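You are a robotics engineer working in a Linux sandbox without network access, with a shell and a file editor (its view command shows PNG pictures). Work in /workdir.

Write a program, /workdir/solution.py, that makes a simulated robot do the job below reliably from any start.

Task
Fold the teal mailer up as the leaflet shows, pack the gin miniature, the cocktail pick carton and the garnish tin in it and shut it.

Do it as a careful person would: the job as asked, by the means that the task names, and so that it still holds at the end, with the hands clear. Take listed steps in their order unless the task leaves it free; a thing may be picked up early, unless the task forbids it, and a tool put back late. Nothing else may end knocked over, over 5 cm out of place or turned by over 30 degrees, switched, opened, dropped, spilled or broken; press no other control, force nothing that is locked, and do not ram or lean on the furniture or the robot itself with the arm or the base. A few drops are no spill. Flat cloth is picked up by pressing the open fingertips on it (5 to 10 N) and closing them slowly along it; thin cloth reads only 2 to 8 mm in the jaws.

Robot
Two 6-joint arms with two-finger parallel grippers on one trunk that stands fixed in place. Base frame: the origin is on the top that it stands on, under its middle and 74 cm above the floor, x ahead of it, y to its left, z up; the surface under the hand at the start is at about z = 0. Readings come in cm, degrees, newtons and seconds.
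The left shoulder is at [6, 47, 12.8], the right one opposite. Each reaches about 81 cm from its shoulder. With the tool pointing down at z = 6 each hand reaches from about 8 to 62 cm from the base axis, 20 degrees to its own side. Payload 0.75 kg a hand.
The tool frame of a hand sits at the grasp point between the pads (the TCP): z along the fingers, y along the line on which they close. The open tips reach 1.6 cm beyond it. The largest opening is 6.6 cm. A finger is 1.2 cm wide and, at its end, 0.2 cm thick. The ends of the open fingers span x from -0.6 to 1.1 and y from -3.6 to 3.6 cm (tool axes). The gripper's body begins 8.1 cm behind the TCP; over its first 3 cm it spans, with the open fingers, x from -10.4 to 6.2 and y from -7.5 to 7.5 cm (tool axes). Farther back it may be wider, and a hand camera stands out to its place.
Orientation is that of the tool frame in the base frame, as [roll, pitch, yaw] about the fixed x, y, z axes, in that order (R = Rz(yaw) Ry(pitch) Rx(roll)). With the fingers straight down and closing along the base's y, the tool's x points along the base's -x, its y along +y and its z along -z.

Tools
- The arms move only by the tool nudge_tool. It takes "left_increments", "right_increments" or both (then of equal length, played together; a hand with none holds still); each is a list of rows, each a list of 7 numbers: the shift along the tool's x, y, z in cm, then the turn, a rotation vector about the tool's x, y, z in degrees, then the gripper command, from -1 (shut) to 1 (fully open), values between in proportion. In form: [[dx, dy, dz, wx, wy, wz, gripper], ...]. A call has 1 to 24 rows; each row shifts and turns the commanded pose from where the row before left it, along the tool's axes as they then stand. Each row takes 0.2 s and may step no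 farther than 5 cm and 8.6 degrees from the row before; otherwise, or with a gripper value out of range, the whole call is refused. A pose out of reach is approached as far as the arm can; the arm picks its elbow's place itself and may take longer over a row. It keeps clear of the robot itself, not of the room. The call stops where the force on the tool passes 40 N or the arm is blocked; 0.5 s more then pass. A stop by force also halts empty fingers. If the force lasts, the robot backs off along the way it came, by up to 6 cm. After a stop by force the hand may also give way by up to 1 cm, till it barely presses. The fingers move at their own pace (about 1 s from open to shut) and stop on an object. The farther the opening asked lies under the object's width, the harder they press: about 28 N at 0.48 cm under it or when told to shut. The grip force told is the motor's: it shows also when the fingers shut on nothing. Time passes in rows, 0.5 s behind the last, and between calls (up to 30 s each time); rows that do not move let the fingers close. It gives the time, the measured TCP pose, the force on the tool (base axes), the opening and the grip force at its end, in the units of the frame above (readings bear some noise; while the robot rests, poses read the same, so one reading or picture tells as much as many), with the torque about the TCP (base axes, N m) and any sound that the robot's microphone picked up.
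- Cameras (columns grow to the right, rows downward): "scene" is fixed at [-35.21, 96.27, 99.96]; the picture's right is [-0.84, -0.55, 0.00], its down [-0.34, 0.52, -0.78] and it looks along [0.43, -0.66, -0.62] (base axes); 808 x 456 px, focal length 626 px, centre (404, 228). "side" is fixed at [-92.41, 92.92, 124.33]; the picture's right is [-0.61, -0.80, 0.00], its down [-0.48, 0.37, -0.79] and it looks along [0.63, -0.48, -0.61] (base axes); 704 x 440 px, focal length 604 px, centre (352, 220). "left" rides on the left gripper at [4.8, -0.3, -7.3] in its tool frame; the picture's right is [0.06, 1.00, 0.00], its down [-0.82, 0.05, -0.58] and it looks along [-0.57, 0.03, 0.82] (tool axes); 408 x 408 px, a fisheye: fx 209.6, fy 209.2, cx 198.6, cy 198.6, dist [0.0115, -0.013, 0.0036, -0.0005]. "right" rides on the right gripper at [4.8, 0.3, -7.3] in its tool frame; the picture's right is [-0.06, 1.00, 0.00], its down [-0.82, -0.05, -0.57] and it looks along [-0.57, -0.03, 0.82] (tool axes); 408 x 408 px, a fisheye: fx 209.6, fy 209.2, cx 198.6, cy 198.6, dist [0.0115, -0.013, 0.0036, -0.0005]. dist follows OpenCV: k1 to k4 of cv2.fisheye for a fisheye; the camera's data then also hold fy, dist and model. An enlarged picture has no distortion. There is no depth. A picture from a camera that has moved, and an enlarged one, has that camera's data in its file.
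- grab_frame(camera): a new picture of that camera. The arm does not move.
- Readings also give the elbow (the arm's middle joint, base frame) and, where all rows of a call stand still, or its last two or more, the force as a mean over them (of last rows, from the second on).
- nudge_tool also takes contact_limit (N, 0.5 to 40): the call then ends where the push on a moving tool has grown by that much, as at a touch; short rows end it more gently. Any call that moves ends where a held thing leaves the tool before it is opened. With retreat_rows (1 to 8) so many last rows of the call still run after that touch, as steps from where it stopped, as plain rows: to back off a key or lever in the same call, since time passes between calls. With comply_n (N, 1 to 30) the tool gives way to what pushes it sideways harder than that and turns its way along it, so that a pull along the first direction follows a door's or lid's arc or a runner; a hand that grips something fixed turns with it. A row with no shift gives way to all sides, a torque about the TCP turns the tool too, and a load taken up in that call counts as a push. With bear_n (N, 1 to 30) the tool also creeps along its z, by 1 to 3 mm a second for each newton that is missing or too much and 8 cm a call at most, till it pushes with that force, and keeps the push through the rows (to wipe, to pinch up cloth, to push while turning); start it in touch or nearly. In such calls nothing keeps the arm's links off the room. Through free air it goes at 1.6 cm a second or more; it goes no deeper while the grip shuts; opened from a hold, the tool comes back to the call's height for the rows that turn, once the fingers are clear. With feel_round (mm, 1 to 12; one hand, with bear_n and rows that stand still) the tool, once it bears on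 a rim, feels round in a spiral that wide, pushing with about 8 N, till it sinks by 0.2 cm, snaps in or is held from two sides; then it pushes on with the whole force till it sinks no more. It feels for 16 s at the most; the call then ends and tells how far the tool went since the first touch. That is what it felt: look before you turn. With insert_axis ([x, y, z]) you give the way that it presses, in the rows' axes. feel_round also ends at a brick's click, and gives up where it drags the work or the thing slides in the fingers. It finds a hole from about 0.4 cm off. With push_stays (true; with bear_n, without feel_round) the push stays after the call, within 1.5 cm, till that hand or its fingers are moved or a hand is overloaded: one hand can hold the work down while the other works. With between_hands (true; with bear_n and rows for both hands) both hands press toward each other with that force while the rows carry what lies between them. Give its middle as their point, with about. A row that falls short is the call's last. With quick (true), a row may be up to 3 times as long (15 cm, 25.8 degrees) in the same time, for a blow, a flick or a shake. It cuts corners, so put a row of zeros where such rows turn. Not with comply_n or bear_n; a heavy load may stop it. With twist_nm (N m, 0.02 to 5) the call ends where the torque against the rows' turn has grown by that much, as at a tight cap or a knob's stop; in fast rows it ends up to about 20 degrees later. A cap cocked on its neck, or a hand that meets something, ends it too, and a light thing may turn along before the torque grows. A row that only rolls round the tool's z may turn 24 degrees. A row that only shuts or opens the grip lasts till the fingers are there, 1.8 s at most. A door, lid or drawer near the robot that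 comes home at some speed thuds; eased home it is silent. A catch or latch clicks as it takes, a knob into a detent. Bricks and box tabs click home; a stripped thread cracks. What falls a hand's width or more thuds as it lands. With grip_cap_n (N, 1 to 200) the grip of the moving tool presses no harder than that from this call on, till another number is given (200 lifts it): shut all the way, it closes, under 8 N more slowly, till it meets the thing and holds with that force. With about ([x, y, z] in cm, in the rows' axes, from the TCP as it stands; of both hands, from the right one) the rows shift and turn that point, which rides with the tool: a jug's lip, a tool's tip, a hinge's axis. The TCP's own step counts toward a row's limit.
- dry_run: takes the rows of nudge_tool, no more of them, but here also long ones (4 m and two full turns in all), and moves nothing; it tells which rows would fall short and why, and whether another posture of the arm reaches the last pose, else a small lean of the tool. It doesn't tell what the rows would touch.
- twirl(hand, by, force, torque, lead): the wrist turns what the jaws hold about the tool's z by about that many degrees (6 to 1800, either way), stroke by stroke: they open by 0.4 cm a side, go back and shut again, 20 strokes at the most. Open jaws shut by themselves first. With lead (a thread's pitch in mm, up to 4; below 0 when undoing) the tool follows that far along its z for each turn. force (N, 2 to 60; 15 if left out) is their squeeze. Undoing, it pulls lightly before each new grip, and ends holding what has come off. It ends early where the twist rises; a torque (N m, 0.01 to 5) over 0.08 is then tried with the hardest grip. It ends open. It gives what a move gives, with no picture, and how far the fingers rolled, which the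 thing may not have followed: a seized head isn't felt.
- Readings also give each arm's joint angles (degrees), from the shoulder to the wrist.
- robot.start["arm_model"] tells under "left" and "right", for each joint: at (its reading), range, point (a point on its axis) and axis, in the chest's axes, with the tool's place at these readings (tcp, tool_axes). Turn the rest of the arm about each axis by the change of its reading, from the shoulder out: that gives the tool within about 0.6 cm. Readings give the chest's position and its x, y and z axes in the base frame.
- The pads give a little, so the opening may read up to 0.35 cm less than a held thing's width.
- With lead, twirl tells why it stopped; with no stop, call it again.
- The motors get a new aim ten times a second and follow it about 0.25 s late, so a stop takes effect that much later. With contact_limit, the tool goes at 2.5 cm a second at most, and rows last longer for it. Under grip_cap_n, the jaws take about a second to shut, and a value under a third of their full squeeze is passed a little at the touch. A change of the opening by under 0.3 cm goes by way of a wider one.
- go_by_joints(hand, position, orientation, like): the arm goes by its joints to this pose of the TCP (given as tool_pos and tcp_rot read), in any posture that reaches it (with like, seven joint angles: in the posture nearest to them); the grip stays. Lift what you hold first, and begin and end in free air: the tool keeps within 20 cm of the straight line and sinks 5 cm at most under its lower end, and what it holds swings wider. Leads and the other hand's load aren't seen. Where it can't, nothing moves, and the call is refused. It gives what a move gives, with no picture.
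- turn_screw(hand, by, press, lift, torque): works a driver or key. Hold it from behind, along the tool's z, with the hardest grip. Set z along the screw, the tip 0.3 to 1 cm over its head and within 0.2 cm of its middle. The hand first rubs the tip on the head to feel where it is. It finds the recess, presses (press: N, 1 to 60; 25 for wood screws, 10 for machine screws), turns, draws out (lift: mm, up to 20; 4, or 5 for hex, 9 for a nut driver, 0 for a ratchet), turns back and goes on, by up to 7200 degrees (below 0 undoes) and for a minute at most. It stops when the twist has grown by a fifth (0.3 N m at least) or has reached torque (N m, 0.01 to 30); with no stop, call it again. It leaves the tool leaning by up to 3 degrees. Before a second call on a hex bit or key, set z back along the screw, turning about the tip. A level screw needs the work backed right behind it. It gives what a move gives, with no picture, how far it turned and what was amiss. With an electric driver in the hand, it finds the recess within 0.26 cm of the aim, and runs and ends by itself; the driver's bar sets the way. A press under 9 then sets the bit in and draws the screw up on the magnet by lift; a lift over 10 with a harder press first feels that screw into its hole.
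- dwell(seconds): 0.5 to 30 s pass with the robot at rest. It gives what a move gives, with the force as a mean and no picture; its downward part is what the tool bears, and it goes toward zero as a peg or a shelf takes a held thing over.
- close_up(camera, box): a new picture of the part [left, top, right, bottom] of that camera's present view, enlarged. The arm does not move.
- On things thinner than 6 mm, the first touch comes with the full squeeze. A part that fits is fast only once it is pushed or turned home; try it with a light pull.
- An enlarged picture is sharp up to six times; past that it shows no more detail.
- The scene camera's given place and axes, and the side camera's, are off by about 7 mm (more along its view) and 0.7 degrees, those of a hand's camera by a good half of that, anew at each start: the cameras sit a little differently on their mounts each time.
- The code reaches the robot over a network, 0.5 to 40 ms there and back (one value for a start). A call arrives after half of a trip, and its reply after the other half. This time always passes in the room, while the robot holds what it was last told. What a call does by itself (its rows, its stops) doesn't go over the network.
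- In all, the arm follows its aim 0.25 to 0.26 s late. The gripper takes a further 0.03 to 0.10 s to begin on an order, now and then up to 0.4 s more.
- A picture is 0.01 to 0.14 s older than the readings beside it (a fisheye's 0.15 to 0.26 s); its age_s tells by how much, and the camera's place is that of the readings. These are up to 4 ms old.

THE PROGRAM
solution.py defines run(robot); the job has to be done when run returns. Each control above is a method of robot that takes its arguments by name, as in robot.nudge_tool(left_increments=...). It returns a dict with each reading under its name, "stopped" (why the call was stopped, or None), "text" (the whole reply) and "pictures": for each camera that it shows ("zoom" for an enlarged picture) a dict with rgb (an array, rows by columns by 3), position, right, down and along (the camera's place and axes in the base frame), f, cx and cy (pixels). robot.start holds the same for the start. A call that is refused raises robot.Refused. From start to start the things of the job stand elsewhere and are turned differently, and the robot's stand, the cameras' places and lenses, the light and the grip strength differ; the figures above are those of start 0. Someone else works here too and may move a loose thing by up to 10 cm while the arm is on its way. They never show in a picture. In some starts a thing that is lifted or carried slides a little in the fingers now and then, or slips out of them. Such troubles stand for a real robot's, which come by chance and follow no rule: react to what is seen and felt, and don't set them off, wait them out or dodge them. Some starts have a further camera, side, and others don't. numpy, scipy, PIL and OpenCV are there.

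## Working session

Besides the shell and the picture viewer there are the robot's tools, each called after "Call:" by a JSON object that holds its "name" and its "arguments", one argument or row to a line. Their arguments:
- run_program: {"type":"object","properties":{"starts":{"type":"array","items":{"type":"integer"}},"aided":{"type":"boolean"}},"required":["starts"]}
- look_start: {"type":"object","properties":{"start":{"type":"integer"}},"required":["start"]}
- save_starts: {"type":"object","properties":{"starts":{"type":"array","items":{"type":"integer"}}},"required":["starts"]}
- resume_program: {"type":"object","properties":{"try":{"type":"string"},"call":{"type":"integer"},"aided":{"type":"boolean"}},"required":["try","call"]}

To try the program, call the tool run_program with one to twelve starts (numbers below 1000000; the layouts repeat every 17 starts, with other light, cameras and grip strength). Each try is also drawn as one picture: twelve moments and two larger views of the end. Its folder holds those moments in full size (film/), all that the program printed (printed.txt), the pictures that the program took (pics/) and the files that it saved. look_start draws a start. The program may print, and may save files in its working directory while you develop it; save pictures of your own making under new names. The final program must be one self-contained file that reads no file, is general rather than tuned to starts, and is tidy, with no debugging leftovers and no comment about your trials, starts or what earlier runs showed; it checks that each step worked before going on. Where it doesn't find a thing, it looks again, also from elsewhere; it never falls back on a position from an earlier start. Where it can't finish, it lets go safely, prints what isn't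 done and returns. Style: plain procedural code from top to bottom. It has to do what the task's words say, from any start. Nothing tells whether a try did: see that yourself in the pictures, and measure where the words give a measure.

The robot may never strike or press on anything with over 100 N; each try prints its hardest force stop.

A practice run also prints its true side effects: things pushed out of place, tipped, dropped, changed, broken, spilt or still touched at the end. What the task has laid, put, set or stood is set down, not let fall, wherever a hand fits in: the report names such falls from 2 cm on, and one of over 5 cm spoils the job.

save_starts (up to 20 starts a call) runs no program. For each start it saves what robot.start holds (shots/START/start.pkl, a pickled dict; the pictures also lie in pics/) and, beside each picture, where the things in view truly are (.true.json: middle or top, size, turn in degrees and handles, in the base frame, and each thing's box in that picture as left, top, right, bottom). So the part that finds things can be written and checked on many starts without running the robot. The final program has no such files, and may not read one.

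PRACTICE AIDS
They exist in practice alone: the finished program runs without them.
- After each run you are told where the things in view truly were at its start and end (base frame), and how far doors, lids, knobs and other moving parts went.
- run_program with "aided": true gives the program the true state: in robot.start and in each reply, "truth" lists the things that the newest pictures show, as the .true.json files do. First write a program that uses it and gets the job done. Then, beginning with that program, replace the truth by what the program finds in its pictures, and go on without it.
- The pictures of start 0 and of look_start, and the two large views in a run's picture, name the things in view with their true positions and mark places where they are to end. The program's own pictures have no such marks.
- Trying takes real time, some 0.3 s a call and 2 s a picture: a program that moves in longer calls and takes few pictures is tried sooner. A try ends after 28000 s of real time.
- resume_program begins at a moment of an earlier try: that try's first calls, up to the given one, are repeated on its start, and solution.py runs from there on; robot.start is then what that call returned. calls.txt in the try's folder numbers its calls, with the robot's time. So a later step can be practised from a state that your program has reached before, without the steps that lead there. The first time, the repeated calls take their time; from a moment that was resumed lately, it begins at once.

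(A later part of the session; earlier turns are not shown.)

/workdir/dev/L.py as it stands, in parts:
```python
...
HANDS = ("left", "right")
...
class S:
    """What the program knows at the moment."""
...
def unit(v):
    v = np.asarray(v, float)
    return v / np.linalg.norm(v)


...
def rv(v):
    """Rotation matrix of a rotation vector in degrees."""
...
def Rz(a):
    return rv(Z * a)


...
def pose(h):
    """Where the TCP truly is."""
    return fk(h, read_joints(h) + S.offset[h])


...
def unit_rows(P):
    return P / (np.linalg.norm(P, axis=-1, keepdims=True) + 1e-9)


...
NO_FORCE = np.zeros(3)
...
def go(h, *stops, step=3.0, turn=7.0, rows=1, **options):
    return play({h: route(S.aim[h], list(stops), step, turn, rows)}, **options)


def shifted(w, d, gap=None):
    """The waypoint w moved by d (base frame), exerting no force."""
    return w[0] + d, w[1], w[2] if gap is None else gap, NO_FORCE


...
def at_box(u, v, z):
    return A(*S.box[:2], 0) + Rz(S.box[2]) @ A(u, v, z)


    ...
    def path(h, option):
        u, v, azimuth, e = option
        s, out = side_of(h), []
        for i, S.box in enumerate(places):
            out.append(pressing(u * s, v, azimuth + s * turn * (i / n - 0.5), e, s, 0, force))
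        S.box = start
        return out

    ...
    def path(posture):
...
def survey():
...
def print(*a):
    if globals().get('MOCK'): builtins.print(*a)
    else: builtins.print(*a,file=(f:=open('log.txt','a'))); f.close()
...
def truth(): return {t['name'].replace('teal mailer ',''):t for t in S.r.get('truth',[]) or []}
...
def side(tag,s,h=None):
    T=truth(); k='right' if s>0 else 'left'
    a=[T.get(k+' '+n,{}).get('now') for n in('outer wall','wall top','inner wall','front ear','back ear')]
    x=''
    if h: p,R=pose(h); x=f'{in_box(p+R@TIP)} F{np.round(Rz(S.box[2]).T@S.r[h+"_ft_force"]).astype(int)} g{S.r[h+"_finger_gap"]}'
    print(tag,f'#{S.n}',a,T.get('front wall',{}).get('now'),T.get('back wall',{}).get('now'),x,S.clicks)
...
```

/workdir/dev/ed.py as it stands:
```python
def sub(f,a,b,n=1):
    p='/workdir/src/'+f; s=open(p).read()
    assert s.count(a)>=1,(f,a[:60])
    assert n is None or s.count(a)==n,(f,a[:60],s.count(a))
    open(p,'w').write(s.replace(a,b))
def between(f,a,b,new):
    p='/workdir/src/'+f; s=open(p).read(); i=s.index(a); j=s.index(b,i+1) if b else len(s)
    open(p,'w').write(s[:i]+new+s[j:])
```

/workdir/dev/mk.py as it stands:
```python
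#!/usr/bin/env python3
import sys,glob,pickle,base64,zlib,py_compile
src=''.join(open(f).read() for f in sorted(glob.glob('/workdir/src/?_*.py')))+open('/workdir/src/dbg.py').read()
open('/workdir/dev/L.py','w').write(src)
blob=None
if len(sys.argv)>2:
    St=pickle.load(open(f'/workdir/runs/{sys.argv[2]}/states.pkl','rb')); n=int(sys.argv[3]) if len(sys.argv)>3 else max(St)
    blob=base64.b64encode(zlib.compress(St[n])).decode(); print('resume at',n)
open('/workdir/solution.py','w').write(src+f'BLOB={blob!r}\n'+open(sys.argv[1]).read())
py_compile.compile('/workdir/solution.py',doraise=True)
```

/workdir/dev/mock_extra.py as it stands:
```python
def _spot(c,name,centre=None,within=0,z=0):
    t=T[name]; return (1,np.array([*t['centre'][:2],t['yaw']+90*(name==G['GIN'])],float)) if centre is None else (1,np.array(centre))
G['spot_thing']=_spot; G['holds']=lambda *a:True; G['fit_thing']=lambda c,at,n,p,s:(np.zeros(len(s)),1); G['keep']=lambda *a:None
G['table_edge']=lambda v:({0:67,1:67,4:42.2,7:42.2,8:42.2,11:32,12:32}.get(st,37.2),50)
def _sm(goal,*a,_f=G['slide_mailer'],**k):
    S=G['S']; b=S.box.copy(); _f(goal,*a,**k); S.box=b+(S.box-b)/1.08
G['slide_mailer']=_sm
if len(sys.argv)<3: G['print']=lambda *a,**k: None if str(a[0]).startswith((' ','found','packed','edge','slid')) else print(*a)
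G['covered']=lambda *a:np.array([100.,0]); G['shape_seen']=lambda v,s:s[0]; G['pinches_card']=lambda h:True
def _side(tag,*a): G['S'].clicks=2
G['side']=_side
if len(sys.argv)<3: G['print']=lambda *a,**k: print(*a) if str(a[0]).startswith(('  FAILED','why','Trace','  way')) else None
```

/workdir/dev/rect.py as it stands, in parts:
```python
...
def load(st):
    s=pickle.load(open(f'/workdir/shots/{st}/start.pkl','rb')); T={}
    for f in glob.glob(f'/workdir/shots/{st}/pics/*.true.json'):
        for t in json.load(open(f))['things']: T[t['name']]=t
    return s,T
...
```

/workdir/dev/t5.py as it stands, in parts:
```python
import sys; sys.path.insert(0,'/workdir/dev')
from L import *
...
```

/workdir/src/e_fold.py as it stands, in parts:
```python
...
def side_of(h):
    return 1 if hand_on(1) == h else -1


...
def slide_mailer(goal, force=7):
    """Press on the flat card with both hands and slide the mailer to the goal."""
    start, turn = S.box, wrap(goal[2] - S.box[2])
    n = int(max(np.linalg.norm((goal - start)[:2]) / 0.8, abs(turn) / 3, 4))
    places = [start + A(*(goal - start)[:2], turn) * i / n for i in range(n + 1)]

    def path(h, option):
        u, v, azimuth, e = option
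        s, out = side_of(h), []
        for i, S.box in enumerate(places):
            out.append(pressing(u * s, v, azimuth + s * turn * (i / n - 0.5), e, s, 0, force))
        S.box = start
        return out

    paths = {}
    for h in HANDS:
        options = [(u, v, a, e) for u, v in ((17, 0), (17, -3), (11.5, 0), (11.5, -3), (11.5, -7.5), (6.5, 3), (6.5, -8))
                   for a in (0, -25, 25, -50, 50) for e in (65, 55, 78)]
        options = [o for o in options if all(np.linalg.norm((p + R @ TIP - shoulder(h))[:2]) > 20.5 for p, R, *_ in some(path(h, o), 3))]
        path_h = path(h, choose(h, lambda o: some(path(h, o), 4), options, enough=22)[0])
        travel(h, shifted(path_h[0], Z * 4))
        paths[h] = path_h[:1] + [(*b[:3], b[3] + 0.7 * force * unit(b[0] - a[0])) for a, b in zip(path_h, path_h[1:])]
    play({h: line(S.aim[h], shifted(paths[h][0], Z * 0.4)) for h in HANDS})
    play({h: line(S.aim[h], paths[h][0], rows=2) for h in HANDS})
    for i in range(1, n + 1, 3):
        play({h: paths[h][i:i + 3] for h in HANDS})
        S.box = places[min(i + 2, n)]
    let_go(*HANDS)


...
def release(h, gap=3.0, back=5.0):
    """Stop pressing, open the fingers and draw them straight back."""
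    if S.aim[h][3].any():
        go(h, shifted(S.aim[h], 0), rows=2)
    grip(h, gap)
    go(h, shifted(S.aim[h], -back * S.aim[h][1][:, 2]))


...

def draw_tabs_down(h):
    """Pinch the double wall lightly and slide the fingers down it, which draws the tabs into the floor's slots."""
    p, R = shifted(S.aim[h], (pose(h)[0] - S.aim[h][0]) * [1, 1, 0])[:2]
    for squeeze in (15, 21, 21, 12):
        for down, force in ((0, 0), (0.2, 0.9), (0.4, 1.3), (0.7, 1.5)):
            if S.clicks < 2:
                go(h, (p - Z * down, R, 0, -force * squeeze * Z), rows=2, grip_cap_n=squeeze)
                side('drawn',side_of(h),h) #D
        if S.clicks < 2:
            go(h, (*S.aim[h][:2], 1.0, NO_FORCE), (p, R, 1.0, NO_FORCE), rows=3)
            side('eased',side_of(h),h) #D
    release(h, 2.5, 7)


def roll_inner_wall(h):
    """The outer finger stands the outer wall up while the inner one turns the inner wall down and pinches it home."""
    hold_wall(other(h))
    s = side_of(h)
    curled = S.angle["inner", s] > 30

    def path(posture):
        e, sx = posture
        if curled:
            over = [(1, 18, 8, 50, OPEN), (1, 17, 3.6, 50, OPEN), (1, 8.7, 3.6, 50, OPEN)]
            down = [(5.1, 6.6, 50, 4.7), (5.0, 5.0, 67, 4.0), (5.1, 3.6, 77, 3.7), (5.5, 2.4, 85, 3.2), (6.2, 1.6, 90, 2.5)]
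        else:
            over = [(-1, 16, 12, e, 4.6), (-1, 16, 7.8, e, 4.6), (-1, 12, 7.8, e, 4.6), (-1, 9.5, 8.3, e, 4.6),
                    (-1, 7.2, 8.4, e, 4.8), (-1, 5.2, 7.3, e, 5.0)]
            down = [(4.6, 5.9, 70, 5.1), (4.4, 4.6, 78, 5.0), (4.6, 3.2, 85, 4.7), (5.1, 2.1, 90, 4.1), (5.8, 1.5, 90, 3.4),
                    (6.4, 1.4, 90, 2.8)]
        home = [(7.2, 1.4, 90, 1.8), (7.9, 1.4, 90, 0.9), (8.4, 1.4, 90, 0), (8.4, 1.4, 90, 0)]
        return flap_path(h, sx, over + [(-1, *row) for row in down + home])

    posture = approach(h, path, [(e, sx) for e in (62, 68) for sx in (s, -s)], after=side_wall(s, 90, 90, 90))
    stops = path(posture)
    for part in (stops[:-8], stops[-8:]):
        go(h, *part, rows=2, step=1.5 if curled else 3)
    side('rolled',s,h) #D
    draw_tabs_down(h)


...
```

Call:
{"name": "resume_program", "arguments": {
  "try": "065_start15",
  "call": 276,
  "aided": true
}}

```text
start 15: the program ran to its end; ended at 500 s after 17 calls; force stops 0; side effects: kit box front is still touched; picture: runs/068_start15/film.png
truly, at the start (base frame, cm): teal mailer middle [22.6, 25.1, 0.1], turned 93.0 degrees; gin miniature middle [24.6, -23.8, 1.0], turned 168.0 degrees; teal mailer inside top [22.2, 25.1, 0.2], turned 93.0 degrees; cocktail pick carton middle [12.7, 60.5, 0.9], turned -68.0 degrees; garnish tin middle [25.6, 55.1, 0.9], turned 76.0 degrees; teal mailer right front ear middle [29.9, 36.2, 0.1], turned to -0.0 degrees (shut 90.0, open 0.0); teal mailer right outer wall middle [22.0, 36.4, 0.1], turned to -0.0 degrees (shut 90.0, open 0.0); teal mailer right wall top middle [21.8, 39.3, 0.1], turned to 0.0 degrees (shut 90.0, open 0.0); teal mailer front wall middle [30.6, 25.5, 0.1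], turned to 0.0 degrees (shut 90.0, open 0.0); teal mailer right inner wall middle [21.7, 42.2, 0.1], turned to 0.0 degrees (shut 90.0, open 0.0); teal mailer right back ear middle [14.2, 35.3, 0.1], turned to 0.0 degrees (shut 90.0, open 0.0); teal mailer back wall middle [14.6, 24.6, 0.1], turned to -0.0 degrees (shut 90.0, open 0.0); teal mailer left front ear middle [31.1, 14.9, 0.1], turned to -0.0 degrees (shut 90.0, open 0.0); teal mailer left outer wall middle [23.3, 13.8, 0.1], turned to -0.0 degrees (shut 90.0, open 0.0); teal mailer right lid wing middle [6.0, 33.9, 0.1], turned to 0.0 degrees (shut 90.0, open 0.0); teal mailer left wall top middle [23.4, 10.9, 0.1], turned to 0.0 degrees (shut 90.0, open 0.0)
truly, at the end (base frame, cm): teal mailer middle [25.7, 1.1, 0.1], turned 84.0 degrees; gin miniature middle [23.7, -30.2, 1.0], turned 107.0 degrees; teal mailer inside top [25.3, 1.2, 0.2], turned 84.0 degrees; cocktail pick carton middle [12.7, 60.5, 0.9], turned -68.0 degrees; garnish tin middle [25.6, 55.1, 0.9], turned 76.0 degrees; teal mailer right front ear middle [29.6, 8.9, 2.7], turned to 96.1 degrees (shut 90.0, open 0.0); teal mailer front wall middle [31.2, 0.6, 2.8], turned to 87.8 degrees (shut 90.0, open 0.0); teal mailer right back ear middle [23.3, 9.5, 2.8], turned to 96.7 degrees (shut 90.0, open 0.0); teal mailer right outer wall middle [26.8, 12.4, 0.2], turned to 0.8 degrees (shut 90.0, open 0.0); teal mailer right wall top middle [27.1, 15.3, 0.2], turned to 1.2 degrees (shut 90.0, open 0.0); teal mailer back wall middle [20.2, 1.7, 2.8], turned to 86.3 degrees (shut 90.0, open 0.0); teal mailer left lid wing middle [14.9, -7.6, 8.9], turned to 0.7 degrees (shut 90.0, open 0.0); teal mailer left front ear middle [28.0, -7.5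, 2.7], turned to 89.5 degrees (shut 90.0, open 0.0); teal mailer left inner wall middle [25.0, -7.0, 2.9], turned to 90.6 degrees (shut 90.0, open 0.0); teal mailer left wall top middle [24.9, -7.2, 5.5], turned to 89.7 degrees (shut 90.0, open 0.0); teal mailer right inner wall middle [27.4, 18.2, 0.4], turned to 1.2 degrees (shut 90.0, open 0.0)
truly, parts that move: teal mailer right front ear turns from 90 (shut) to 0 (open) degrees: -0 at the start, -0 to 96.2 on the way, 96.1 at the end; teal mailer right outer wall turns from 90 (shut) to 0 (open) degrees: -0 at the start, -0 to 0.8 on the way, 0.8 at the end; teal mailer right wall top turns from 90 (shut) to 0 (open) degrees: 0 at the start, 0 to 1.2 on the way, 1.2 at the end; teal mailer front wall turns from 90 (shut) to 0 (open) degrees: 0 at the start, 0 to 91.9 on the way, 87.8 at the end; teal mailer right inner wall turns from 90 (shut) to 0 (open) degrees: 0 at the start, 0 to 1.3 on the way, 1.2 at the end; teal mailer right back ear turns from 90 (shut) to 0 (open) degrees: 0 at the start, 0 to 96.8 on the way, 96.7 at the end; teal mailer back wall turns from 90 (shut) to 0 (open) degrees: -0 at the start, -0 to 86.3 on the way, 86.3 at the end; teal mailer left front ear turns from 90 (shut) to 0 (open) degrees: -0 at the start, -0 to 96.6 on the way, 89.5 at the end
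```

```bash
cd /workdir; cat runs/068_start15/log.txt | cut -c1-200 | head -24
```

```text
hold #276 t=476 |l [ 3.84 -5.49  2.78] e[ 0.03  0.06 -0.21] F[-1 -3 14] g0.0 F=92 B=86 lfe=97 lt=35 li=1 lw=1 rfe=96 rbe=97 ro=1 rt=1 ri=1 M[25.6, 0.9, 0.1]y85t0
tilted #278 t=477 |l [ 3.85 -5.64  2.77] e[ 0.05  0.07 -0.22] F[ 5  3 21] g0.0 F=89 B=86 lfe=97 lt=35 li=1 lw=1 rfe=96 rbe=97 ro=1 rt=1 ri=1 M[25.6, 0.9, 0.1]y85t0
STEP an inner side wall right 278
rolled #283 [90.4, 71.3, 108.9, 90.0, 90.0] 87.8 86.3 [-8.83 -0.25  1.69] F[-3  0  3] g0.52 0
drawn #284 [90.4, 72.5, 107.7, 90.0, 90.0] 87.8 86.3 [-8.81 -0.26  1.68] F[ 2 -2  6] g0.54 0
   285 heard: click, click
drawn #285 [90.3, 89.9, 90.7, 89.7, 89.7] 87.8 86.3 [-8.85 -0.27  0.66] F[-1 -1 19] g0.55 2
  shapes [-114  -76]
check ok #293 t=500 F=88 B=86 lfe=90 lt=90 li=91 lw=1 rfe=96 rbe=97 ro=1 rt=1 ri=1 M[25.7, 1.1, 0.1]y84t0
```

```bash
cd /workdir; python3 - <<'EOF'
import pickle,glob,re,numpy as np,sys
sys.path.insert(0,'dev')
from L import *
from builtins import print
np.set_printoptions(precision=0,suppress=True,linewidth=220)
for d in sorted(glob.glob('runs/065*')):
    St=pickle.load(open(d+'/states.pkl','rb')); LG=dict(pickle.load(open(d+'/log.pkl','rb')))
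    out=[]
    for n in sorted(St):
        s=pickle.loads(St[n])
        if n in LG and n<140 and all(abs(s['aim'][h][3][2]+7)<0.01 for h in HANDS):
            out.append(f"{n}:"+'/'.join(f"{LG[n][h][2][2]:.0f},{np.hypot(*LG[n][h][2][:2]):.0f}" for h in HANDS))
    print(d[-8:],' '.join(out)); print('   ',[l.strip()[:70] for l in open(d+'/log.txt') if l.startswith(('slid','lifter'))])
EOF
```

```text
_start11 73:18,5/20,3 74:4,5/13,13 75:4,6/12,13
    ["lifter right [23.75 -3.   90.  ] ['garnish tin']", 'slid [23.57 -2.56 89.68]  M[23.5, -2.8, 0.1]y90t0']
_start13 48:23,6/19,7 49:14,13/13,11 50:13,13/11,10
    ['lifter left [28.75  3.15 90.  ] []', 'slid [28.23  3.5  88.29]  M[28.1, 3.3, 0.1]y89t0']
_start15 71:17,5/12,9 72:10,10/5,10 73:9,9/3,11 74:9,9/4,9 75:8,8/3,10 76:13,11/4,9 77:12,10/3,9 87:16,7/11,2 88:9,9/5,9 89:8,9/4,9 90:8,7/2,9 91:8,8/3,8 92:12,11/2,7
    ["lifter left [28.25  3.   90.  ] ['gin miniature']", 'slid [26.09 13.38 89.62]  M[25.8, 13.7, 0.1]y90t0', 'slid [28.23  3.81 88.77]  M[27.9, 4.2, 0.1]y89t0']
_start16 65:28,7/15,4 94:23,2/14,4 95:5,7/4,9 96:10,11/3,9 97:13,13/3,6 107:15,2/20,4 108:9,11/6,9 109:9,13/11,6
    ["lifter left [28.75  3.15 90.  ] ['cocktail pick carton']", 'slid [28.1   3.31 94.29]  M[27.9, 2.9, 0.1]y94t0', 'slid [28.58  3.06 91.04]  M[28.4, 2.7, 0.1]y91t0']
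5_start3 48:21,6/18,2 49:13,11/4,9 50:11,11/5,8
    ['lifter left [28.75  3.15 90.  ] []', 'slid [28.56  3.21 91.19]  M[28.3, 3.7, 0.1]y92t0']
5_start5 64:22,5/22,6 91:29,9/20,7 92:16,14/6,8 93:12,13/6,8
    ["lifter left [28.25  3.   90.  ] ['gin miniature']", 'slid [28.33  3.14 90.59]  M[28.9, 2.8, 0.1]y90t0']
5_start6 65:27,4/19,4 66:5,6/6,8 67:17,14/7,8 68:16,14/15,9 78:19,4/21,4 79:12,11/5,7 80:13,12/14,8 90:22,6/20,2 91:13,12/7,9 92:13,13/12,5
    ["lifter left [27.75  3.   90.  ] ['cocktail pick carton']", 'slid [26.23  2.82 96.78]  M[26.8, 2.8, 0.1]y96t0', 'slid [27.15  2.93 91.9 ]  M[27.9, 2.9, 0.1]y91t0', 'slid [27.83  2.87 90.62]  M[28.6, 2.9, 0.1]y90t0']
5_start9 84:28,6/15,3 85:5,7/5,9 86:4,7/3,7 87:13,11/4,3 97:20,6/18,5 98:8,10/6,8 99:8,12/14,8 109:15,4/23,6 110:6,10/11,7 111:8,13/12,11
    ["lifter left [28.75  3.15 90.  ] ['gin miniature', 'cocktail pick carto", 'slid [26.94  3.   97.84]  M[26.7, 2.4, 0.1]y98t0', 'slid [27.78  3.   93.66]  M[27.6, 2.4, 0.1]y93t0', 'slid [28.42  3.31 91.15]  M[28.2, 2.6, 0.1]y91t0']
```

```bash
cd /workdir; cat > /tmp/e5.py <<'EOF'
import sys; sys.path.insert(0,'/workdir/dev')
from ed import *
between('e_fold.py','def draw_tabs_down(','def roll_inner_wall','''def lean_front_out(angle):
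    """Tilt the held front wall outward a little. If it leans inward, the inner side wall's corner catches on it."""
    if S.holder:
        (p, R, gap, force), foot, turn = S.aim[S.holder], at_box(0, -5.35, 0), rv(Rz(S.box[2]) @ X * angle)
        go(S.holder, (foot + turn @ (p - foot), turn @ R, gap, force), rows=3)


def draw_tabs_down(h):
    """Pinch the double wall lightly and slide the fingers down it, which draws the tabs into the floor's slots."""
    p, R = shifted(S.aim[h], (pose(h)[0] - S.aim[h][0]) * [1, 1, 0])[:2]
    for squeeze in (15, 19, 19):
        for down, force in ((0, 0), (0.2, 0.9), (0.4, 1.3), (0.7, 1.5)):
            if S.clicks < 2:
                go(h, (p - Z * down, R, 0, -force * squeeze * Z), rows=2, grip_cap_n=squeeze)
                side('drawn',side_of(h),h) #D
        if S.clicks < 2:
            go(h, (*S.aim[h][:2], 1.0, NO_FORCE), (p, R, 1.0, NO_FORCE), rows=3)
            lean_front_out(1.5)
    release(h, 2.5, 7)


''')
sub('e_fold.py','''    stops = path(posture)
    for part in''','''    lean_front_out(1.8)
    stops = path(posture)
    for part in''')
sub('e_fold.py','''        paths[h] = path_h[:1] + [(*b[:3], b[3] + 0.7 * force * unit(b[0] - a[0])) for a, b in zip(path_h, path_h[1:])]
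''','''        paths[h] = [(*b[:3], min(1, i / 3) * (b[3] + 0.7 * force * unit_rows(b[0] - a[0])))
                    for i, (a, b) in enumerate(zip(path_h[:1] + path_h, path_h))]
''')
EOF
python3 /tmp/e5.py; cat start0/pics/000_scene.json | head -c 600; python3 - <<'EOF'
import json,glob
for s in (0,1):
    for f in sorted(glob.glob(f'/workdir/shots/{s}/pics/*scene*.true.json')):
        for t in json.load(open(f)):
            if not t['name'].startswith('teal mailer ') : print(s,{k:v for k,v in t.items() if k!='box'})
EOF
```

```text
{"position": [-35.21, 96.27, 99.96], "right": [-0.837, -0.5472, 0.0], "down": [-0.3401, 0.5202, -0.7834], "along": [0.4287, -0.6557, -0.6215], "f": 626.4, "cx": 404.0, "cy": 228.0, "age_s": 0.094}Traceback (most recent call last):
  File "<stdin>", line 5, in <module>
TypeError: string indices must be integers, not 'str'
```

View /workdir/shots/0/pics/000_scene.png

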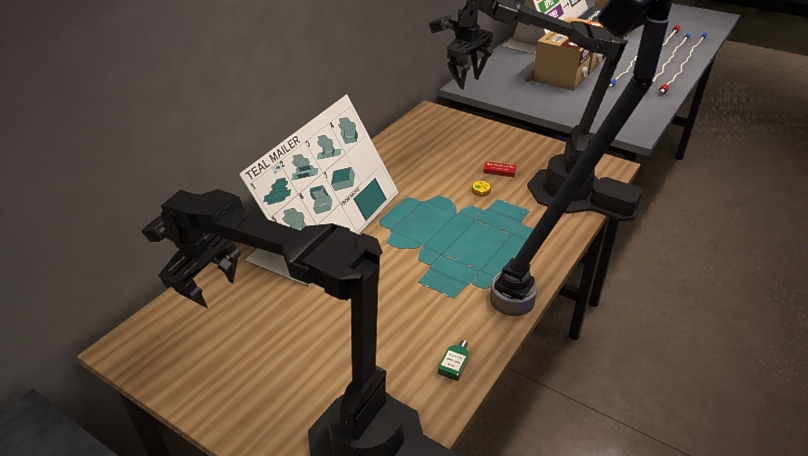

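View /workdir/shots/1/pics/000_scene.png

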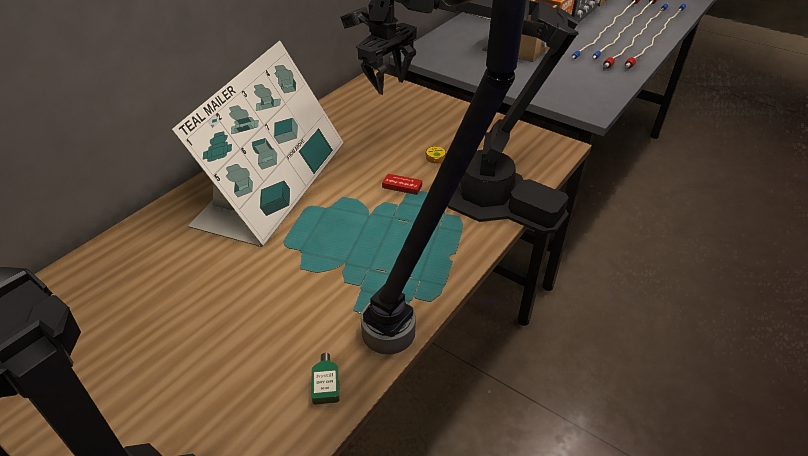

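```bash
cd /workdir; python3 - <<'EOF'
import json,glob
for s in range(17):
    seen=set()
    for f in sorted(glob.glob(f'/workdir/shots/{s}/pics/*.true.json')):
        J=json.load(open(f)); T=J if isinstance(J,list) else [v for v in J.values() if isinstance(v,list)][0]
        for t in T:
            if not t['name'].startswith(('teal mailer ','gin','cock','garn')) and t['name'] not in seen and (s<2 or 'teal mailer'!=t['name']):
                seen.add(t['name']); print(s,{k:v for k,v in t.items() if k!='box'})
EOF
ls runs | grep -E "start(0|1)$" | tr '\n' ' '; cat dev/mock.py
```

```text
0 {'name': 'teal mailer', 'centre': [15.7, -13.0, 0.1], 'size': [17.1, 10.7, 0.2], 'yaw': -91.0, 'tilt': 0, 'foot_top_z': [0.0, 0.2]}
1 {'name': 'teal mailer', 'centre': [10.6, -20.3, 0.1], 'size': [17.1, 10.7, 0.2], 'yaw': -71.0, 'tilt': 0, 'foot_top_z': [0.0, 0.2]}
1 {'name': 'leaflet', 'centre': [50.4, -20.1, 13.3], 'size': [42.0, 19.3, 26.5], 'yaw': -74.0, 'tilt': 0, 'foot_top_z': [0.0, 26.5]}
002_start1 058_start0 059_start0 #!/usr/bin/env python3
"""kinematic-only check of solution.py: reach, joint limits, row limits"""
import sys,pickle,json,glob,runpy,os,numpy as np
from scipy.spatial.transform import Rotation as Rot
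G=runpy.run_path('/workdir/solution.py'); G=G['run'].__globals__
st=int(sys.argv[1]); s=pickle.load(open(f'/workdir/shots/{st}/start.pkl','rb'))
T={}
for f in glob.glob(f'/workdir/shots/{st}/pics/*.true.json'):
    for t in json.load(open(f))['things']: T[t['name']]=t
s['truth']=list(T.values())
class Mock:
    class Refused(Exception): pass
    def __init__(m):
        m.start=s; m.t=0; m.n=0; m.p={}; m.q={}; m.g={h:1 for h in G['HANDS']}; m.worst={}
        sent=None
        if G.get('BLOB'):
            import base64,zlib; d=pickle.loads(zlib.decompress(base64.b64decode(G['BLOB']))); sent=d['sent']; m.n=d['n']
        for h in G['HANDS']:
            m.p[h]=sent[h] if sent else (np.array(s[h+'_tool_pos']),Rot.from_euler('xyz',s[h+'_tcp_rot'],degrees=True).as_matrix()); m.q[h]=G['ik'](h,*m.p[h])
        m.start={**s,**m.reply(),'pictures':s['pictures']}
    def reply(m):
        r={'stopped':None,'text':'','clock':m.t,'truth':s['truth'],'pictures':{}}
        for h in m.p:
            q=m.q[h];k=-G['SIDE'][h]
            r.update({h+'_tool_pos':list(m.p[h][0]),h+'_tcp_rot':list(Rot.from_matrix(m.p[h][1]).as_euler('xyz',degrees=True)),h+'_joint angles':[k*q[0],q[1],0,q[2],k*q[3],q[4],k*q[5]],h+'_ft_force':[0,0,0],h+'_moment':[0,0,0],h+'_finger_gap':3.3*(m.g[h]+1),h+'_grasp_force':0})
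        return r
    def nudge_tool(m,**k):
        m.n+=1; n=0; bad={}
        for h in m.p:
            rows=k.get(h+'_increments') or []; n=max(n,len(rows)); assert len(rows)<=24
            for r in rows:
                assert np.linalg.norm(r[:3])<=5 and np.linalg.norm(r[3:6])<=8.6 and abs(r[6])<=1,r
                p,R=m.p[h]; m.p[h]=(p+R@r[:3],R@G['rv'](np.array(r[3:6]))); q=G['ik'](h,*m.p[h],m.q[h]); m.g[h]=r[6]
                if q is None: bad[h]='REACH'; continue
                if G['margin'](q)<3 or abs(q[4])<10 or np.abs(q-m.q[h]).max()>25: bad[h]=('LIMIT/SING',q.round())
                m.q[h]=q
        if bad: print('   !!',m.n,bad)
        m.t+=.5+.2*n; return m.reply()
    def go_by_joints(m,hand,position,orientation,like):
        m.n+=1; m.t+=3; h=hand; k=-G['SIDE'][h]; m.p[h]=(np.array(position),Rot.from_euler('xyz',orientation,degrees=True).as_matrix())
        m.q[h]=G['ik'](h,*m.p[h],np.array([k*like[0],like[1],like[3],k*like[4],like[5],k*like[6]]))
        if G['margin'](m.q[h])<3: print('   !! jump',m.n,m.q[h].round())
        return m.reply()
    def dwell(m,seconds): m.n+=1; m.t+=seconds; return m.reply()
    def grab_frame(m,camera): m.n+=1; r=m.reply(); r['pictures']={camera:s['pictures'][camera]}; return r
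    def close_up(m,camera,box): m.n+=1; return {'stopped':None,'text':'','pictures':{'zoom':s['pictures']['scene']}}
G['calibrate']=lambda v:0; G['align_camera']=lambda *a,**k:None; G['MOCK']=True; G['study_blank']=lambda c:True
G['match_blank']=lambda *a:(1,np.array([*T['teal mailer']['centre'][:2],T['teal mailer']['yaw']],float))
G['fit_mailer']=lambda v,box,angle,**k:(box,angle,99)
if os.path.exists('/workdir/dev/mock_extra.py'): exec(open('/workdir/dev/mock_extra.py').read())
if len(sys.argv)<3: G['show']=lambda *a,**k:None
os.makedirs('/tmp/mock',exist_ok=True); os.chdir('/tmp/mock'); m=Mock(); G['run'](m); print('mock ok t=',round(m.t),'calls',m.n)
```

```bash
cd /workdir; cat dev/mock_extra.py; cat > dev/x1.py <<'EOF'
def main():
    survey()
    print(truth().get('leaflet'))
EOF
python3 dev/mk.py dev/x1.py
```

```text
def _spot(c,name,centre=None,within=0,z=0):
    t=T[name]; return (1,np.array([*t['centre'][:2],t['yaw']+90*(name==G['GIN'])],float)) if centre is None else (1,np.array(centre))
G['spot_thing']=_spot; G['holds']=lambda *a:True; G['fit_thing']=lambda c,at,n,p,s:(np.zeros(len(s)),1); G['keep']=lambda *a:None
G['table_edge']=lambda v:({0:67,1:67,4:42.2,7:42.2,8:42.2,11:32,12:32}.get(st,37.2),50)
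def _sm(goal,*a,_f=G['slide_mailer'],**k):
    S=G['S']; b=S.box.copy(); _f(goal,*a,**k); S.box=b+(S.box-b)/1.08
G['slide_mailer']=_sm
if len(sys.argv)<3: G['print']=lambda *a,**k: None if str(a[0]).startswith((' ','found','packed','edge','slid')) else print(*a)
G['covered']=lambda *a:np.array([100.,0]); G['shape_seen']=lambda v,s:s[0]; G['pinches_card']=lambda h:True
def _side(tag,*a): G['S'].clicks=2
G['side']=_side
if len(sys.argv)<3: G['print']=lambda *a,**k: print(*a) if str(a[0]).startswith(('  FAILED','why','Trace','  way')) else None
```

Call:
{"name": "run_program", "arguments": {
  "starts": [0,1,17,18],
  "aided": true
}}

```text
start 0: the program ran to its end; ended at 61 s after 44 calls; force stops 0; side effects: none; picture: runs/069_start0/film.png
truly, at the start (base frame, cm): teal mailer middle [15.7, -13.0, 0.1], turned -91.0 degrees; gin miniature middle [1.9, 22.0, 1.0], turned -172.0 degrees; teal mailer inside top [16.1, -13.0, 0.2], turned -91.0 degrees; cocktail pick carton middle [25.9, -45.3, 0.9], turned -161.0 degrees; garnish tin middle [25.8, -33.7, 0.9], turned -36.0 degrees; teal mailer right lid wing middle [31.7, -23.0, 0.1], turned to 0.0 degrees (shut 90.0, open 0.0); teal mailer right back ear middle [23.4, -23.8, 0.1], turned to 0.0 degrees (shut 90.0, open 0.0); teal mailer right inner wall middle [15.4, -30.1, 0.1], turned to 0.0 degrees (shut 90.0, open 0.0); teal mailer right wall top middle [15.5, -27.3, 0.1], turned to 0.0 degrees (shut 90.0, open 0.0); teal mailer right outer wall middle [15.5, -24.3, 0.1], turned to -0.0 degrees (shut 90.0, open 0.0); teal mailer lid middle [31.7, -13.2, 0.1], turned to -0.0 degrees (shut 90.0, open 0.0); teal mailer tuck flap middle [39.3, -13.4, 0.1], turned to -0.0 degrees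 (shut 90.0, open 0.0); teal mailer back wall middle [23.7, -13.1, 0.1], turned to -0.0 degrees (shut 90.0, open 0.0); teal mailer right front ear middle [7.6, -23.6, 0.1], turned to -0.0 degrees (shut 90.0, open 0.0); teal mailer left lid wing middle [32.0, -3.5, 0.1], turned to 0.0 degrees (shut 90.0, open 0.0)
truly, at the end (base frame, cm): teal mailer middle [15.7, -13.0, 0.1], turned -91.0 degrees; gin miniature middle [1.9, 22.0, 1.0], turned -172.0 degrees; teal mailer inside top [16.1, -13.0, 0.2], turned -91.0 degrees; cocktail pick carton middle [25.9, -45.3, 0.9], turned -161.0 degrees; garnish tin middle [25.8, -33.7, 0.9], turned -36.0 degrees; teal mailer right back ear middle [23.4, -23.8, 0.1], turned to 0.0 degrees (shut 90.0, open 0.0); teal mailer right inner wall middle [15.4, -30.1, 0.1], turned to 0.0 degrees (shut 90.0, open 0.0); teal mailer right wall top middle [15.5, -27.3, 0.1], turned to 0.0 degrees (shut 90.0, open 0.0); teal mailer right outer wall middle [15.5, -24.3, 0.1], turned to -0.0 degrees (shut 90.0, open 0.0); teal mailer right lid wing middle [31.7, -23.0, 0.1], turned to 0.0 degrees (shut 90.0, open 0.0); teal mailer back wall middle [23.7, -13.1, 0.1], turned to -0.0 degrees (shut 90.0, open 0.0); teal mailer right front ear middle [7.6, -23.6, 0.1], turned to -0.0 degrees (shut 90.0, open 0.0); teal mailer lid middle [31.7, -13.2, 0.1], turned to -0.0 degrees (shut 90.0, open 0.0); teal mailer tuck flap middle [39.3, -13.4, 0.1], turned to -0.0 degrees (shut 90.0, open 0.0); teal mailer front wall middle [7.7, -12.9, 0.1], turned to 0.0 degrees (shut 90.0, open 0.0); teal mailer left back ear middle [23.7, -2.5, 0.1], turned to 0.0 degrees (shut 90.0, open 0.0)
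truly, parts that move: teal mailer right lid wing turns from 90 (shut) to 0 (open) degrees: 0 at the start, 0 to 0 on the way, 0 at the end; teal mailer right back ear turns from 90 (shut) to 0 (open) degrees: 0 at the start, 0 to 0 on the way, 0 at the end; teal mailer right inner wall turns from 90 (shut) to 0 (open) degrees: 0 at the start, 0 to 0 on the way, 0 at the end; teal mailer right wall top turns from 90 (shut) to 0 (open) degrees: 0 at the start, 0 to 0 on the way, 0 at the end; teal mailer right outer wall turns from 90 (shut) to 0 (open) degrees: -0 at the start, -0 to -0 on the way, -0 at the end; teal mailer lid turns from 90 (shut) to 0 (open) degrees: -0 at the start, -0 to -0 on the way, -0 at the end; teal mailer tuck flap turns from 90 (shut) to 0 (open) degrees: -0 at the start, -0 to -0 on the way, -0 at the end; teal mailer back wall turns from 90 (shut) to 0 (open) degrees: -0 at the start, -0 to -0 on the way, -0 at the end

start 1: the program ran to its end; ended at 62 s after 45 calls; force stops 0; side effects: none; picture: runs/069_start1/film.png
truly, at the start (base frame, cm): teal mailer middle [10.6, -20.3, 0.1], turned -71.0 degrees; gin miniature middle [2.7, 14.6, 1.0], turned -138.0 degrees; teal mailer inside top [11.0, -20.2, 0.2], turned -71.0 degrees; cocktail pick carton middle [23.4, -37.0, 1.0], turned 16.0 degrees; garnish tin middle [23.6, -52.0, 0.9], turned 48.0 degrees; teal mailer right inner wall middle [16.2, -36.4, 0.1], turned to 0.0 degrees (shut 90.0, open 0.0); teal mailer right back ear middle [21.5, -27.8, 0.1], turned to 0.0 degrees (shut 90.0, open 0.0); teal mailer right wall top middle [15.3, -33.7, 0.1], turned to -0.0 degrees (shut 90.0, open 0.0); teal mailer right lid wing middle [29.0, -24.2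, 0.1], turned to 0.0 degrees (shut 90.0, open 0.0); teal mailer right outer wall middle [14.3, -31.0, 0.1], turned to -0.0 degrees (shut 90.0, open 0.0); leaflet middle [50.4, -20.1, 13.3], turned -74.0 degrees; teal mailer right front ear middle [6.6, -33.0, 0.1], turned to -0.0 degrees (shut 90.0, open 0.0); teal mailer back wall middle [18.2, -17.6, 0.1], turned to -0.0 degrees (shut 90.0, open 0.0); teal mailer lid middle [25.7, -15.0, 0.1], turned to -0.0 degrees (shut 90.0, open 0.0); teal mailer tuck flap middle [32.9, -12.5, 0.1], turned to -0.0 degrees (shut 90.0, open 0.0); teal mailer front wall middle [3.0, -22.9, 0.1], turned to -0.0 degrees (shut 90.0, open 0.0)
truly, at the end (base frame, cm): teal mailer middle [10.6, -20.3, 0.1], turned -71.0 degrees; gin miniature middle [2.7, 14.6, 1.0], turned -138.0 degrees; teal mailer inside top [11.0, -20.2, 0.2], turned -71.0 degrees; cocktail pick carton middle [23.4, -37.0, 1.0], turned 16.0 degrees; garnish tin middle [23.6, -52.0, 0.9], turned 48.0 degrees; teal mailer right back ear middle [21.5, -27.8, 0.1], turned to 0.0 degrees (shut 90.0, open 0.0); teal mailer right lid wing middle [29.0, -24.2, 0.1], turned to 0.0 degrees (shut 90.0, open 0.0); teal mailer right wall top middle [15.3, -33.7, 0.1], turned to -0.0 degrees (shut 90.0, open 0.0); teal mailer right outer wall middle [14.3, -31.0, 0.1], turned to -0.0 degrees (shut 90.0, open 0.0); teal mailer right inner wall middle [16.2, -36.4, 0.1], turned to 0.0 degrees (shut 90.0, open 0.0); teal mailer back wall middle [18.2, -17.6, 0.1], turned to -0.0 degrees (shut 90.0, open 0.0); teal mailer lid middle [25.7, -15.0, 0.1], turned to -0.0 degrees (shut 90.0, open 0.0); leaflet middle [50.4, -20.1, 13.3], turned -74.0 degrees; teal mailer right front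 ear middle [6.6, -33.0, 0.1], turned to -0.0 degrees (shut 90.0, open 0.0); teal mailer tuck flap middle [32.9, -12.5, 0.1], turned to -0.0 degrees (shut 90.0, open 0.0); teal mailer front wall middle [3.0, -22.9, 0.1], turned to -0.0 degrees (shut 90.0, open 0.0)
truly, parts that move: teal mailer right inner wall turns from 90 (shut) to 0 (open) degrees: 0 at the start, 0 to 0 on the way, 0 at the end; teal mailer right back ear turns from 90 (shut) to 0 (open) degrees: 0 at the start, 0 to 0 on the way, 0 at the end; teal mailer right wall top turns from 90 (shut) to 0 (open) degrees: -0 at the start, -0 to -0 on the way, -0 at the end; teal mailer right lid wing turns from 90 (shut) to 0 (open) degrees: 0 at the start, 0 to 0 on the way, 0 at the end; teal mailer right outer wall turns from 90 (shut) to 0 (open) degrees: -0 at the start, -0 to -0 on the way, -0 at the end; teal mailer right front ear turns from 90 (shut) to 0 (open) degrees: -0 at the start, -0 to -0 on the way, -0 at the end; teal mailer back wall turns from 90 (shut) to 0 (open) degrees: -0 at the start, -0 to -0 on the way, -0 at the end; teal mailer lid turns from 90 (shut) to 0 (open) degrees: -0 at the start, -0 to -0 on the way, -0 at the end

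start 17: the program ran to its end; ended at 61 s after 44 calls; force stops 0; side effects: none; picture: runs/069_start17/film.png
truly, at the start (base frame, cm): teal mailer middle [15.7, -13.0, 0.1], turned -91.0 degrees; gin miniature middle [1.9, 22.0, 1.0], turned -172.0 degrees; teal mailer inside top [16.1, -13.0, 0.2], turned -91.0 degrees; cocktail pick carton middle [25.9, -45.3, 0.9], turned -161.0 degrees; garnish tin middle [25.8, -33.7, 0.9], turned -36.0 degrees; teal mailer left lid wing middle [32.0, -3.5, 0.1], turned to 0.0 degrees (shut 90.0, open 0.0); teal mailer left back ear middle [23.7, -2.5, 0.1], turned to 0.0 degrees (shut 90.0, open 0.0); teal mailer left wall top middle [15.9, 1.2, 0.1], turned to 0.0 degrees (shut 90.0, open 0.0); teal mailer left outer wall middle [15.8, -1.7, 0.1], turned to -0.0 degrees (shut 90.0, open 0.0); teal mailer left inner wall middle [15.9, 4.1, 0.1], turned to 0.0 degrees (shut 90.0, open 0.0); teal mailer lid middle [31.7, -13.2, 0.1], turned to -0.0 degrees (shut 90.0, open 0.0); teal mailer back wall middle [23.7, -13.1, 0.1], turned to -0.0 degrees (shut 90.0, open 0.0); leaflet middle [52.1, 1.5, 13.3], turned -85.0 degrees; teal mailer tuck flap middle [39.3, -13.4, 0.1], turned to -0.0 degrees (shut 90.0, open 0.0); teal mailer left front ear middle [7.9, -2.2, 0.1], turned to -0.0 degrees (shut 90.0, open 0.0); teal mailer right lid wing middle [31.7, -23.0, 0.1], turned to 0.0 degrees (shut 90.0, open 0.0)
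truly, at the end (base frame, cm): teal mailer middle [15.7, -13.0, 0.1], turned -91.0 degrees; gin miniature middle [1.9, 22.0, 1.0], turned -172.0 degrees; teal mailer inside top [16.1, -13.0, 0.2], turned -91.0 degrees; cocktail pick carton middle [25.9, -45.3, 0.9], turned -161.0 degrees; garnish tin middle [25.8, -33.7, 0.9], turned -36.0 degrees; teal mailer right back ear middle [23.4, -23.8, 0.1], turned to 0.0 degrees (shut 90.0, open 0.0); teal mailer right inner wall middle [15.4, -30.1, 0.1], turned to 0.0 degrees (shut 90.0, open 0.0); teal mailer right wall top middle [15.5, -27.3, 0.1], turned to 0.0 degrees (shut 90.0, open 0.0); teal mailer right outer wall middle [15.5, -24.3, 0.1], turned to -0.0 degrees (shut 90.0, open 0.0); teal mailer right lid wing middle [31.7, -23.0, 0.1], turned to 0.0 degrees (shut 90.0, open 0.0); teal mailer back wall middle [23.7, -13.1, 0.1], turned to -0.0 degrees (shut 90.0, open 0.0); teal mailer right front ear middle [7.6, -23.6, 0.1], turned to -0.0 degrees (shut 90.0, open 0.0); teal mailer lid middle [31.7, -13.2, 0.1], turned to -0.0 degrees (shut 90.0, open 0.0); teal mailer tuck flap middle [39.3, -13.4, 0.1], turned to -0.0 degrees (shut 90.0, open 0.0); teal mailer front wall middle [7.7, -12.9, 0.1], turned to 0.0 degrees (shut 90.0, open 0.0); teal mailer left back ear middle [23.7, -2.5, 0.1], turned to 0.0 degrees (shut 90.0, open 0.0)
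truly, parts that move: teal mailer left lid wing turns from 90 (shut) to 0 (open) degrees: 0 at the start, 0 to 0 on the way, 0 at the end; teal mailer left back ear turns from 90 (shut) to 0 (open) degrees: 0 at the start, 0 to 0 on the way, 0 at the end; teal mailer left wall top turns from 90 (shut) to 0 (open) degrees: 0 at the start, 0 to 0 on the way, 0 at the end; teal mailer left outer wall turns from 90 (shut) to 0 (open) degrees: -0 at the start, -0 to -0 on the way, -0 at the end; teal mailer left inner wall turns from 90 (shut) to 0 (open) degrees: 0 at the start, 0 to 0 on the way, 0 at the end; teal mailer lid turns from 90 (shut) to 0 (open) degrees: -0 at the start, -0 to -0 on the way, -0 at the end; teal mailer back wall turns from 90 (shut) to 0 (open) degrees: -0 at the start, -0 to -0 on the way, -0 at the end; teal mailer tuck flap turns from 90 (shut) to 0 (open) degrees: -0 at the start, -0 to -0 on the way, -0 at the end

start 18: the program ran to its end; ended at 62 s after 45 calls; force stops 0; side effects: none; picture: runs/069_start18/film.png
truly, at the start (base frame, cm): teal mailer middle [10.6, -20.3, 0.1], turned -71.0 degrees; gin miniature middle [2.7, 14.6, 1.0], turned -138.0 degrees; teal mailer inside top [11.0, -20.2, 0.2], turned -71.0 degrees; cocktail pick carton middle [23.4, -37.0, 1.0], turned 16.0 degrees; garnish tin middle [23.6, -52.0, 0.9], turned 48.0 degrees; leaflet middle [50.4, -20.1, 13.3], turned -74.0 degrees; teal mailer right lid wing middle [29.0, -24.2, 0.1], turned to 0.0 degrees (shut 90.0, open 0.0); teal mailer right back ear middle [21.5, -27.8, 0.1], turned to 0.0 degrees (shut 90.0, open 0.0); teal mailer right inner wall middle [16.2, -36.4, 0.1], turned to 0.0 degrees (shut 90.0,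 open 0.0); teal mailer right wall top middle [15.3, -33.7, 0.1], turned to -0.0 degrees (shut 90.0, open 0.0); teal mailer right outer wall middle [14.3, -31.0, 0.1], turned to -0.0 degrees (shut 90.0, open 0.0); teal mailer lid middle [25.7, -15.0, 0.1], turned to -0.0 degrees (shut 90.0, open 0.0); teal mailer tuck flap middle [32.9, -12.5, 0.1], turned to -0.0 degrees (shut 90.0, open 0.0); teal mailer back wall middle [18.2, -17.6, 0.1], turned to -0.0 degrees (shut 90.0, open 0.0); teal mailer right front ear middle [6.6, -33.0, 0.1], turned to -0.0 degrees (shut 90.0, open 0.0); teal mailer left lid wing middle [22.6, -5.8, 0.1], turned to 0.0 degrees (shut 90.0, open 0.0)
truly, at the end (base frame, cm): teal mailer middle [10.6, -20.3, 0.1], turned -71.0 degrees; gin miniature middle [2.7, 14.6, 1.0], turned -138.0 degrees; teal mailer inside top [11.0, -20.2, 0.2], turned -71.0 degrees; cocktail pick carton middle [23.4, -37.0, 1.0], turned 16.0 degrees; garnish tin middle [23.6, -52.0, 0.9], turned 48.0 degrees; teal mailer right back ear middle [21.5, -27.8, 0.1], turned to 0.0 degrees (shut 90.0, open 0.0); teal mailer right lid wing middle [29.0, -24.2, 0.1], turned to 0.0 degrees (shut 90.0, open 0.0); teal mailer right wall top middle [15.3, -33.7, 0.1], turned to -0.0 degrees (shut 90.0, open 0.0); teal mailer right outer wall middle [14.3, -31.0, 0.1], turned to -0.0 degrees (shut 90.0, open 0.0); teal mailer right inner wall middle [16.2, -36.4, 0.1], turned to 0.0 degrees (shut 90.0, open 0.0); teal mailer back wall middle [18.2, -17.6, 0.1], turned to -0.0 degrees (shut 90.0, open 0.0); teal mailer lid middle [25.7, -15.0, 0.1], turned to -0.0 degrees (shut 90.0, open 0.0); leaflet middle [50.4, -20.1, 13.3], turned -74.0 degrees; teal mailer right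 front ear middle [6.6, -33.0, 0.1], turned to -0.0 degrees (shut 90.0, open 0.0); teal mailer tuck flap middle [32.9, -12.5, 0.1], turned to -0.0 degrees (shut 90.0, open 0.0); teal mailer front wall middle [3.0, -22.9, 0.1], turned to -0.0 degrees (shut 90.0, open 0.0)
truly, parts that move: teal mailer right lid wing turns from 90 (shut) to 0 (open) degrees: 0 at the start, 0 to 0 on the way, 0 at the end; teal mailer right back ear turns from 90 (shut) to 0 (open) degrees: 0 at the start, 0 to 0 on the way, 0 at the end; teal mailer right inner wall turns from 90 (shut) to 0 (open) degrees: 0 at the start, 0 to 0 on the way, 0 at the end; teal mailer right wall top turns from 90 (shut) to 0 (open) degrees: -0 at the start, -0 to -0 on the way, -0 at the end; teal mailer right outer wall turns from 90 (shut) to 0 (open) degrees: -0 at the start, -0 to -0 on the way, -0 at the end; teal mailer lid turns from 90 (shut) to 0 (open) degrees: -0 at the start, -0 to -0 on the way, -0 at the end; teal mailer tuck flap turns from 90 (shut) to 0 (open) degrees: -0 at the start, -0 to -0 on the way, -0 at the end; teal mailer back wall turns from 90 (shut) to 0 (open) degrees: -0 at the start, -0 to -0 on the way, -0 at the end
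```

```bash
cd /workdir; head -8 runs/069_*/log.txt | cut -c1-200; python3 - <<'EOF'
import sys; sys.path.insert(0,'dev')
from L import *
from builtins import print
from PIL import Image
rows=[]
for s in (0,17,1):
    D=pickle.load(open(f'runs/069_start{s}/data.pkl','rb'))
    print([d[0].split()[:2] for d in D])
    ims=[cv2.resize(d[1]['rgb'],(int(d[1]['rgb'].shape[1]*300/d[1]['rgb'].shape[0]),300)) for d in D if 'find_things' in d[0]][:4]
    r=np.concatenate(ims,1); r=np.pad(r,((0,0),(0,1620-r.shape[1]),(0,0))); rows.append(r)
Image.fromarray(np.concatenate(rows,0)).save('pics/m.png')
EOF
```

```text
==> runs/069_start0/log.txt <==
edge 67.75 20.54062 [ 15.89 -13.3  -90.24] ['scene', 'side']
found gin 0.67 [  2.3  21.  280. ] [1.9, 22.0, 1.0]
found coc 1.0 [ 26.3  -45.7   18.96] [25.9, -45.3, 0.9]
found gar 1.0 [ 27.05 -33.21   0.  ] [25.8, -33.7, 0.9]
None

==> runs/069_start1/log.txt <==
edge 67.75 17.257519 [ 10.52 -20.48 -71.05] ['scene', 'side']
found gin 0.76 [  3.1   14.15 312.48] [2.7, 14.6, 1.0]
found coc 1.0 [ 23.25 -37.14  15.04] [23.4, -37.0, 1.0]
found gar 1.0 [ 24.2  -52.05   0.  ] [23.6, -52.0, 0.9]
{'name': 'leaflet', 'centre': [50.4, -20.1, 13.3], 'size': [42.0, 19.3, 26.5], 'yaw': -74.0, 'tilt': 0, 'foot_top_z': [0.0, 26.5]}

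==> runs/069_start17/log.txt <==
edge 22.25 18.871002 [ 15.94 -13.21 -90.38] ['scene', 'side']
found gin 0.74 [  2.05  21.2  276.  ] [1.9, 22.0, 1.0]
found coc 1.0 [ 26.5  -45.45  18.  ] [25.9, -45.3, 0.9]
found gar 1.0 [ 25.8  -34.15   0.  ] [25.8, -33.7, 0.9]
None

==> runs/069_start18/log.txt <==
edge 67.75 31.388977 [ 10.34 -20.43 -70.81] ['scene', 'side']
found gin 0.73 [  2.85  14.3  314.  ] [2.7, 14.6, 1.0]
found coc 1.0 [ 23.1  -37.05  16.  ] [23.4, -37.0, 1.0]
found gar 1.0 [ 23.05 -53.25   0.  ] [23.6, -52.0, 0.9]
{'name': 'leaflet', 'centre': [50.4, -20.1, 13.3], 'size': [42.0, 19.3, 26.5], 'yaw': -74.0, 'tilt': 0, 'foot_top_z': [0.0, 26.5]}
[['2', 'left'], ['3', 'right'], ['4', 'scene'], ['7', 'left'], ['10', 'left'], ['13', 'left'], ['16', 'left'], ['19', 'left'], ['23', 'right'], ['26', 'right'], ['29', 'right'], ['32', 'right'], ['35', 'right'], ['37', 'scene'], ['38', 'side'], ['41', 'left'], ['42', 'right'], ['43', 'scene'], ['44', 'side']]
[['2', 'left'], ['3', 'right'], ['4', 'scene'], ['7', 'left'], ['10', 'left'], ['13', 'left'], ['16', 'left'], ['19', 'left'], ['23', 'right'], ['26', 'right'], ['29', 'right'], ['32', 'right'], ['35', 'right'], ['37', 'scene'], ['38', 'side'], ['41', 'left'], ['42', 'right'], ['43', 'scene'], ['44', 'side']]
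[['2', 'left'], ['3', 'right'], ['4', 'scene'], ['7', 'left'], ['10', 'left'], ['13', 'left'], ['17', 'left'], ['20', 'left'], ['24', 'right'], ['27', 'right'], ['30', 'right'], ['33', 'right'], ['36', 'right'], ['38', 'scene'], ['39', 'side'], ['42', 'left'], ['43', 'right'], ['44', 'scene'], ['45', 'side']]
```

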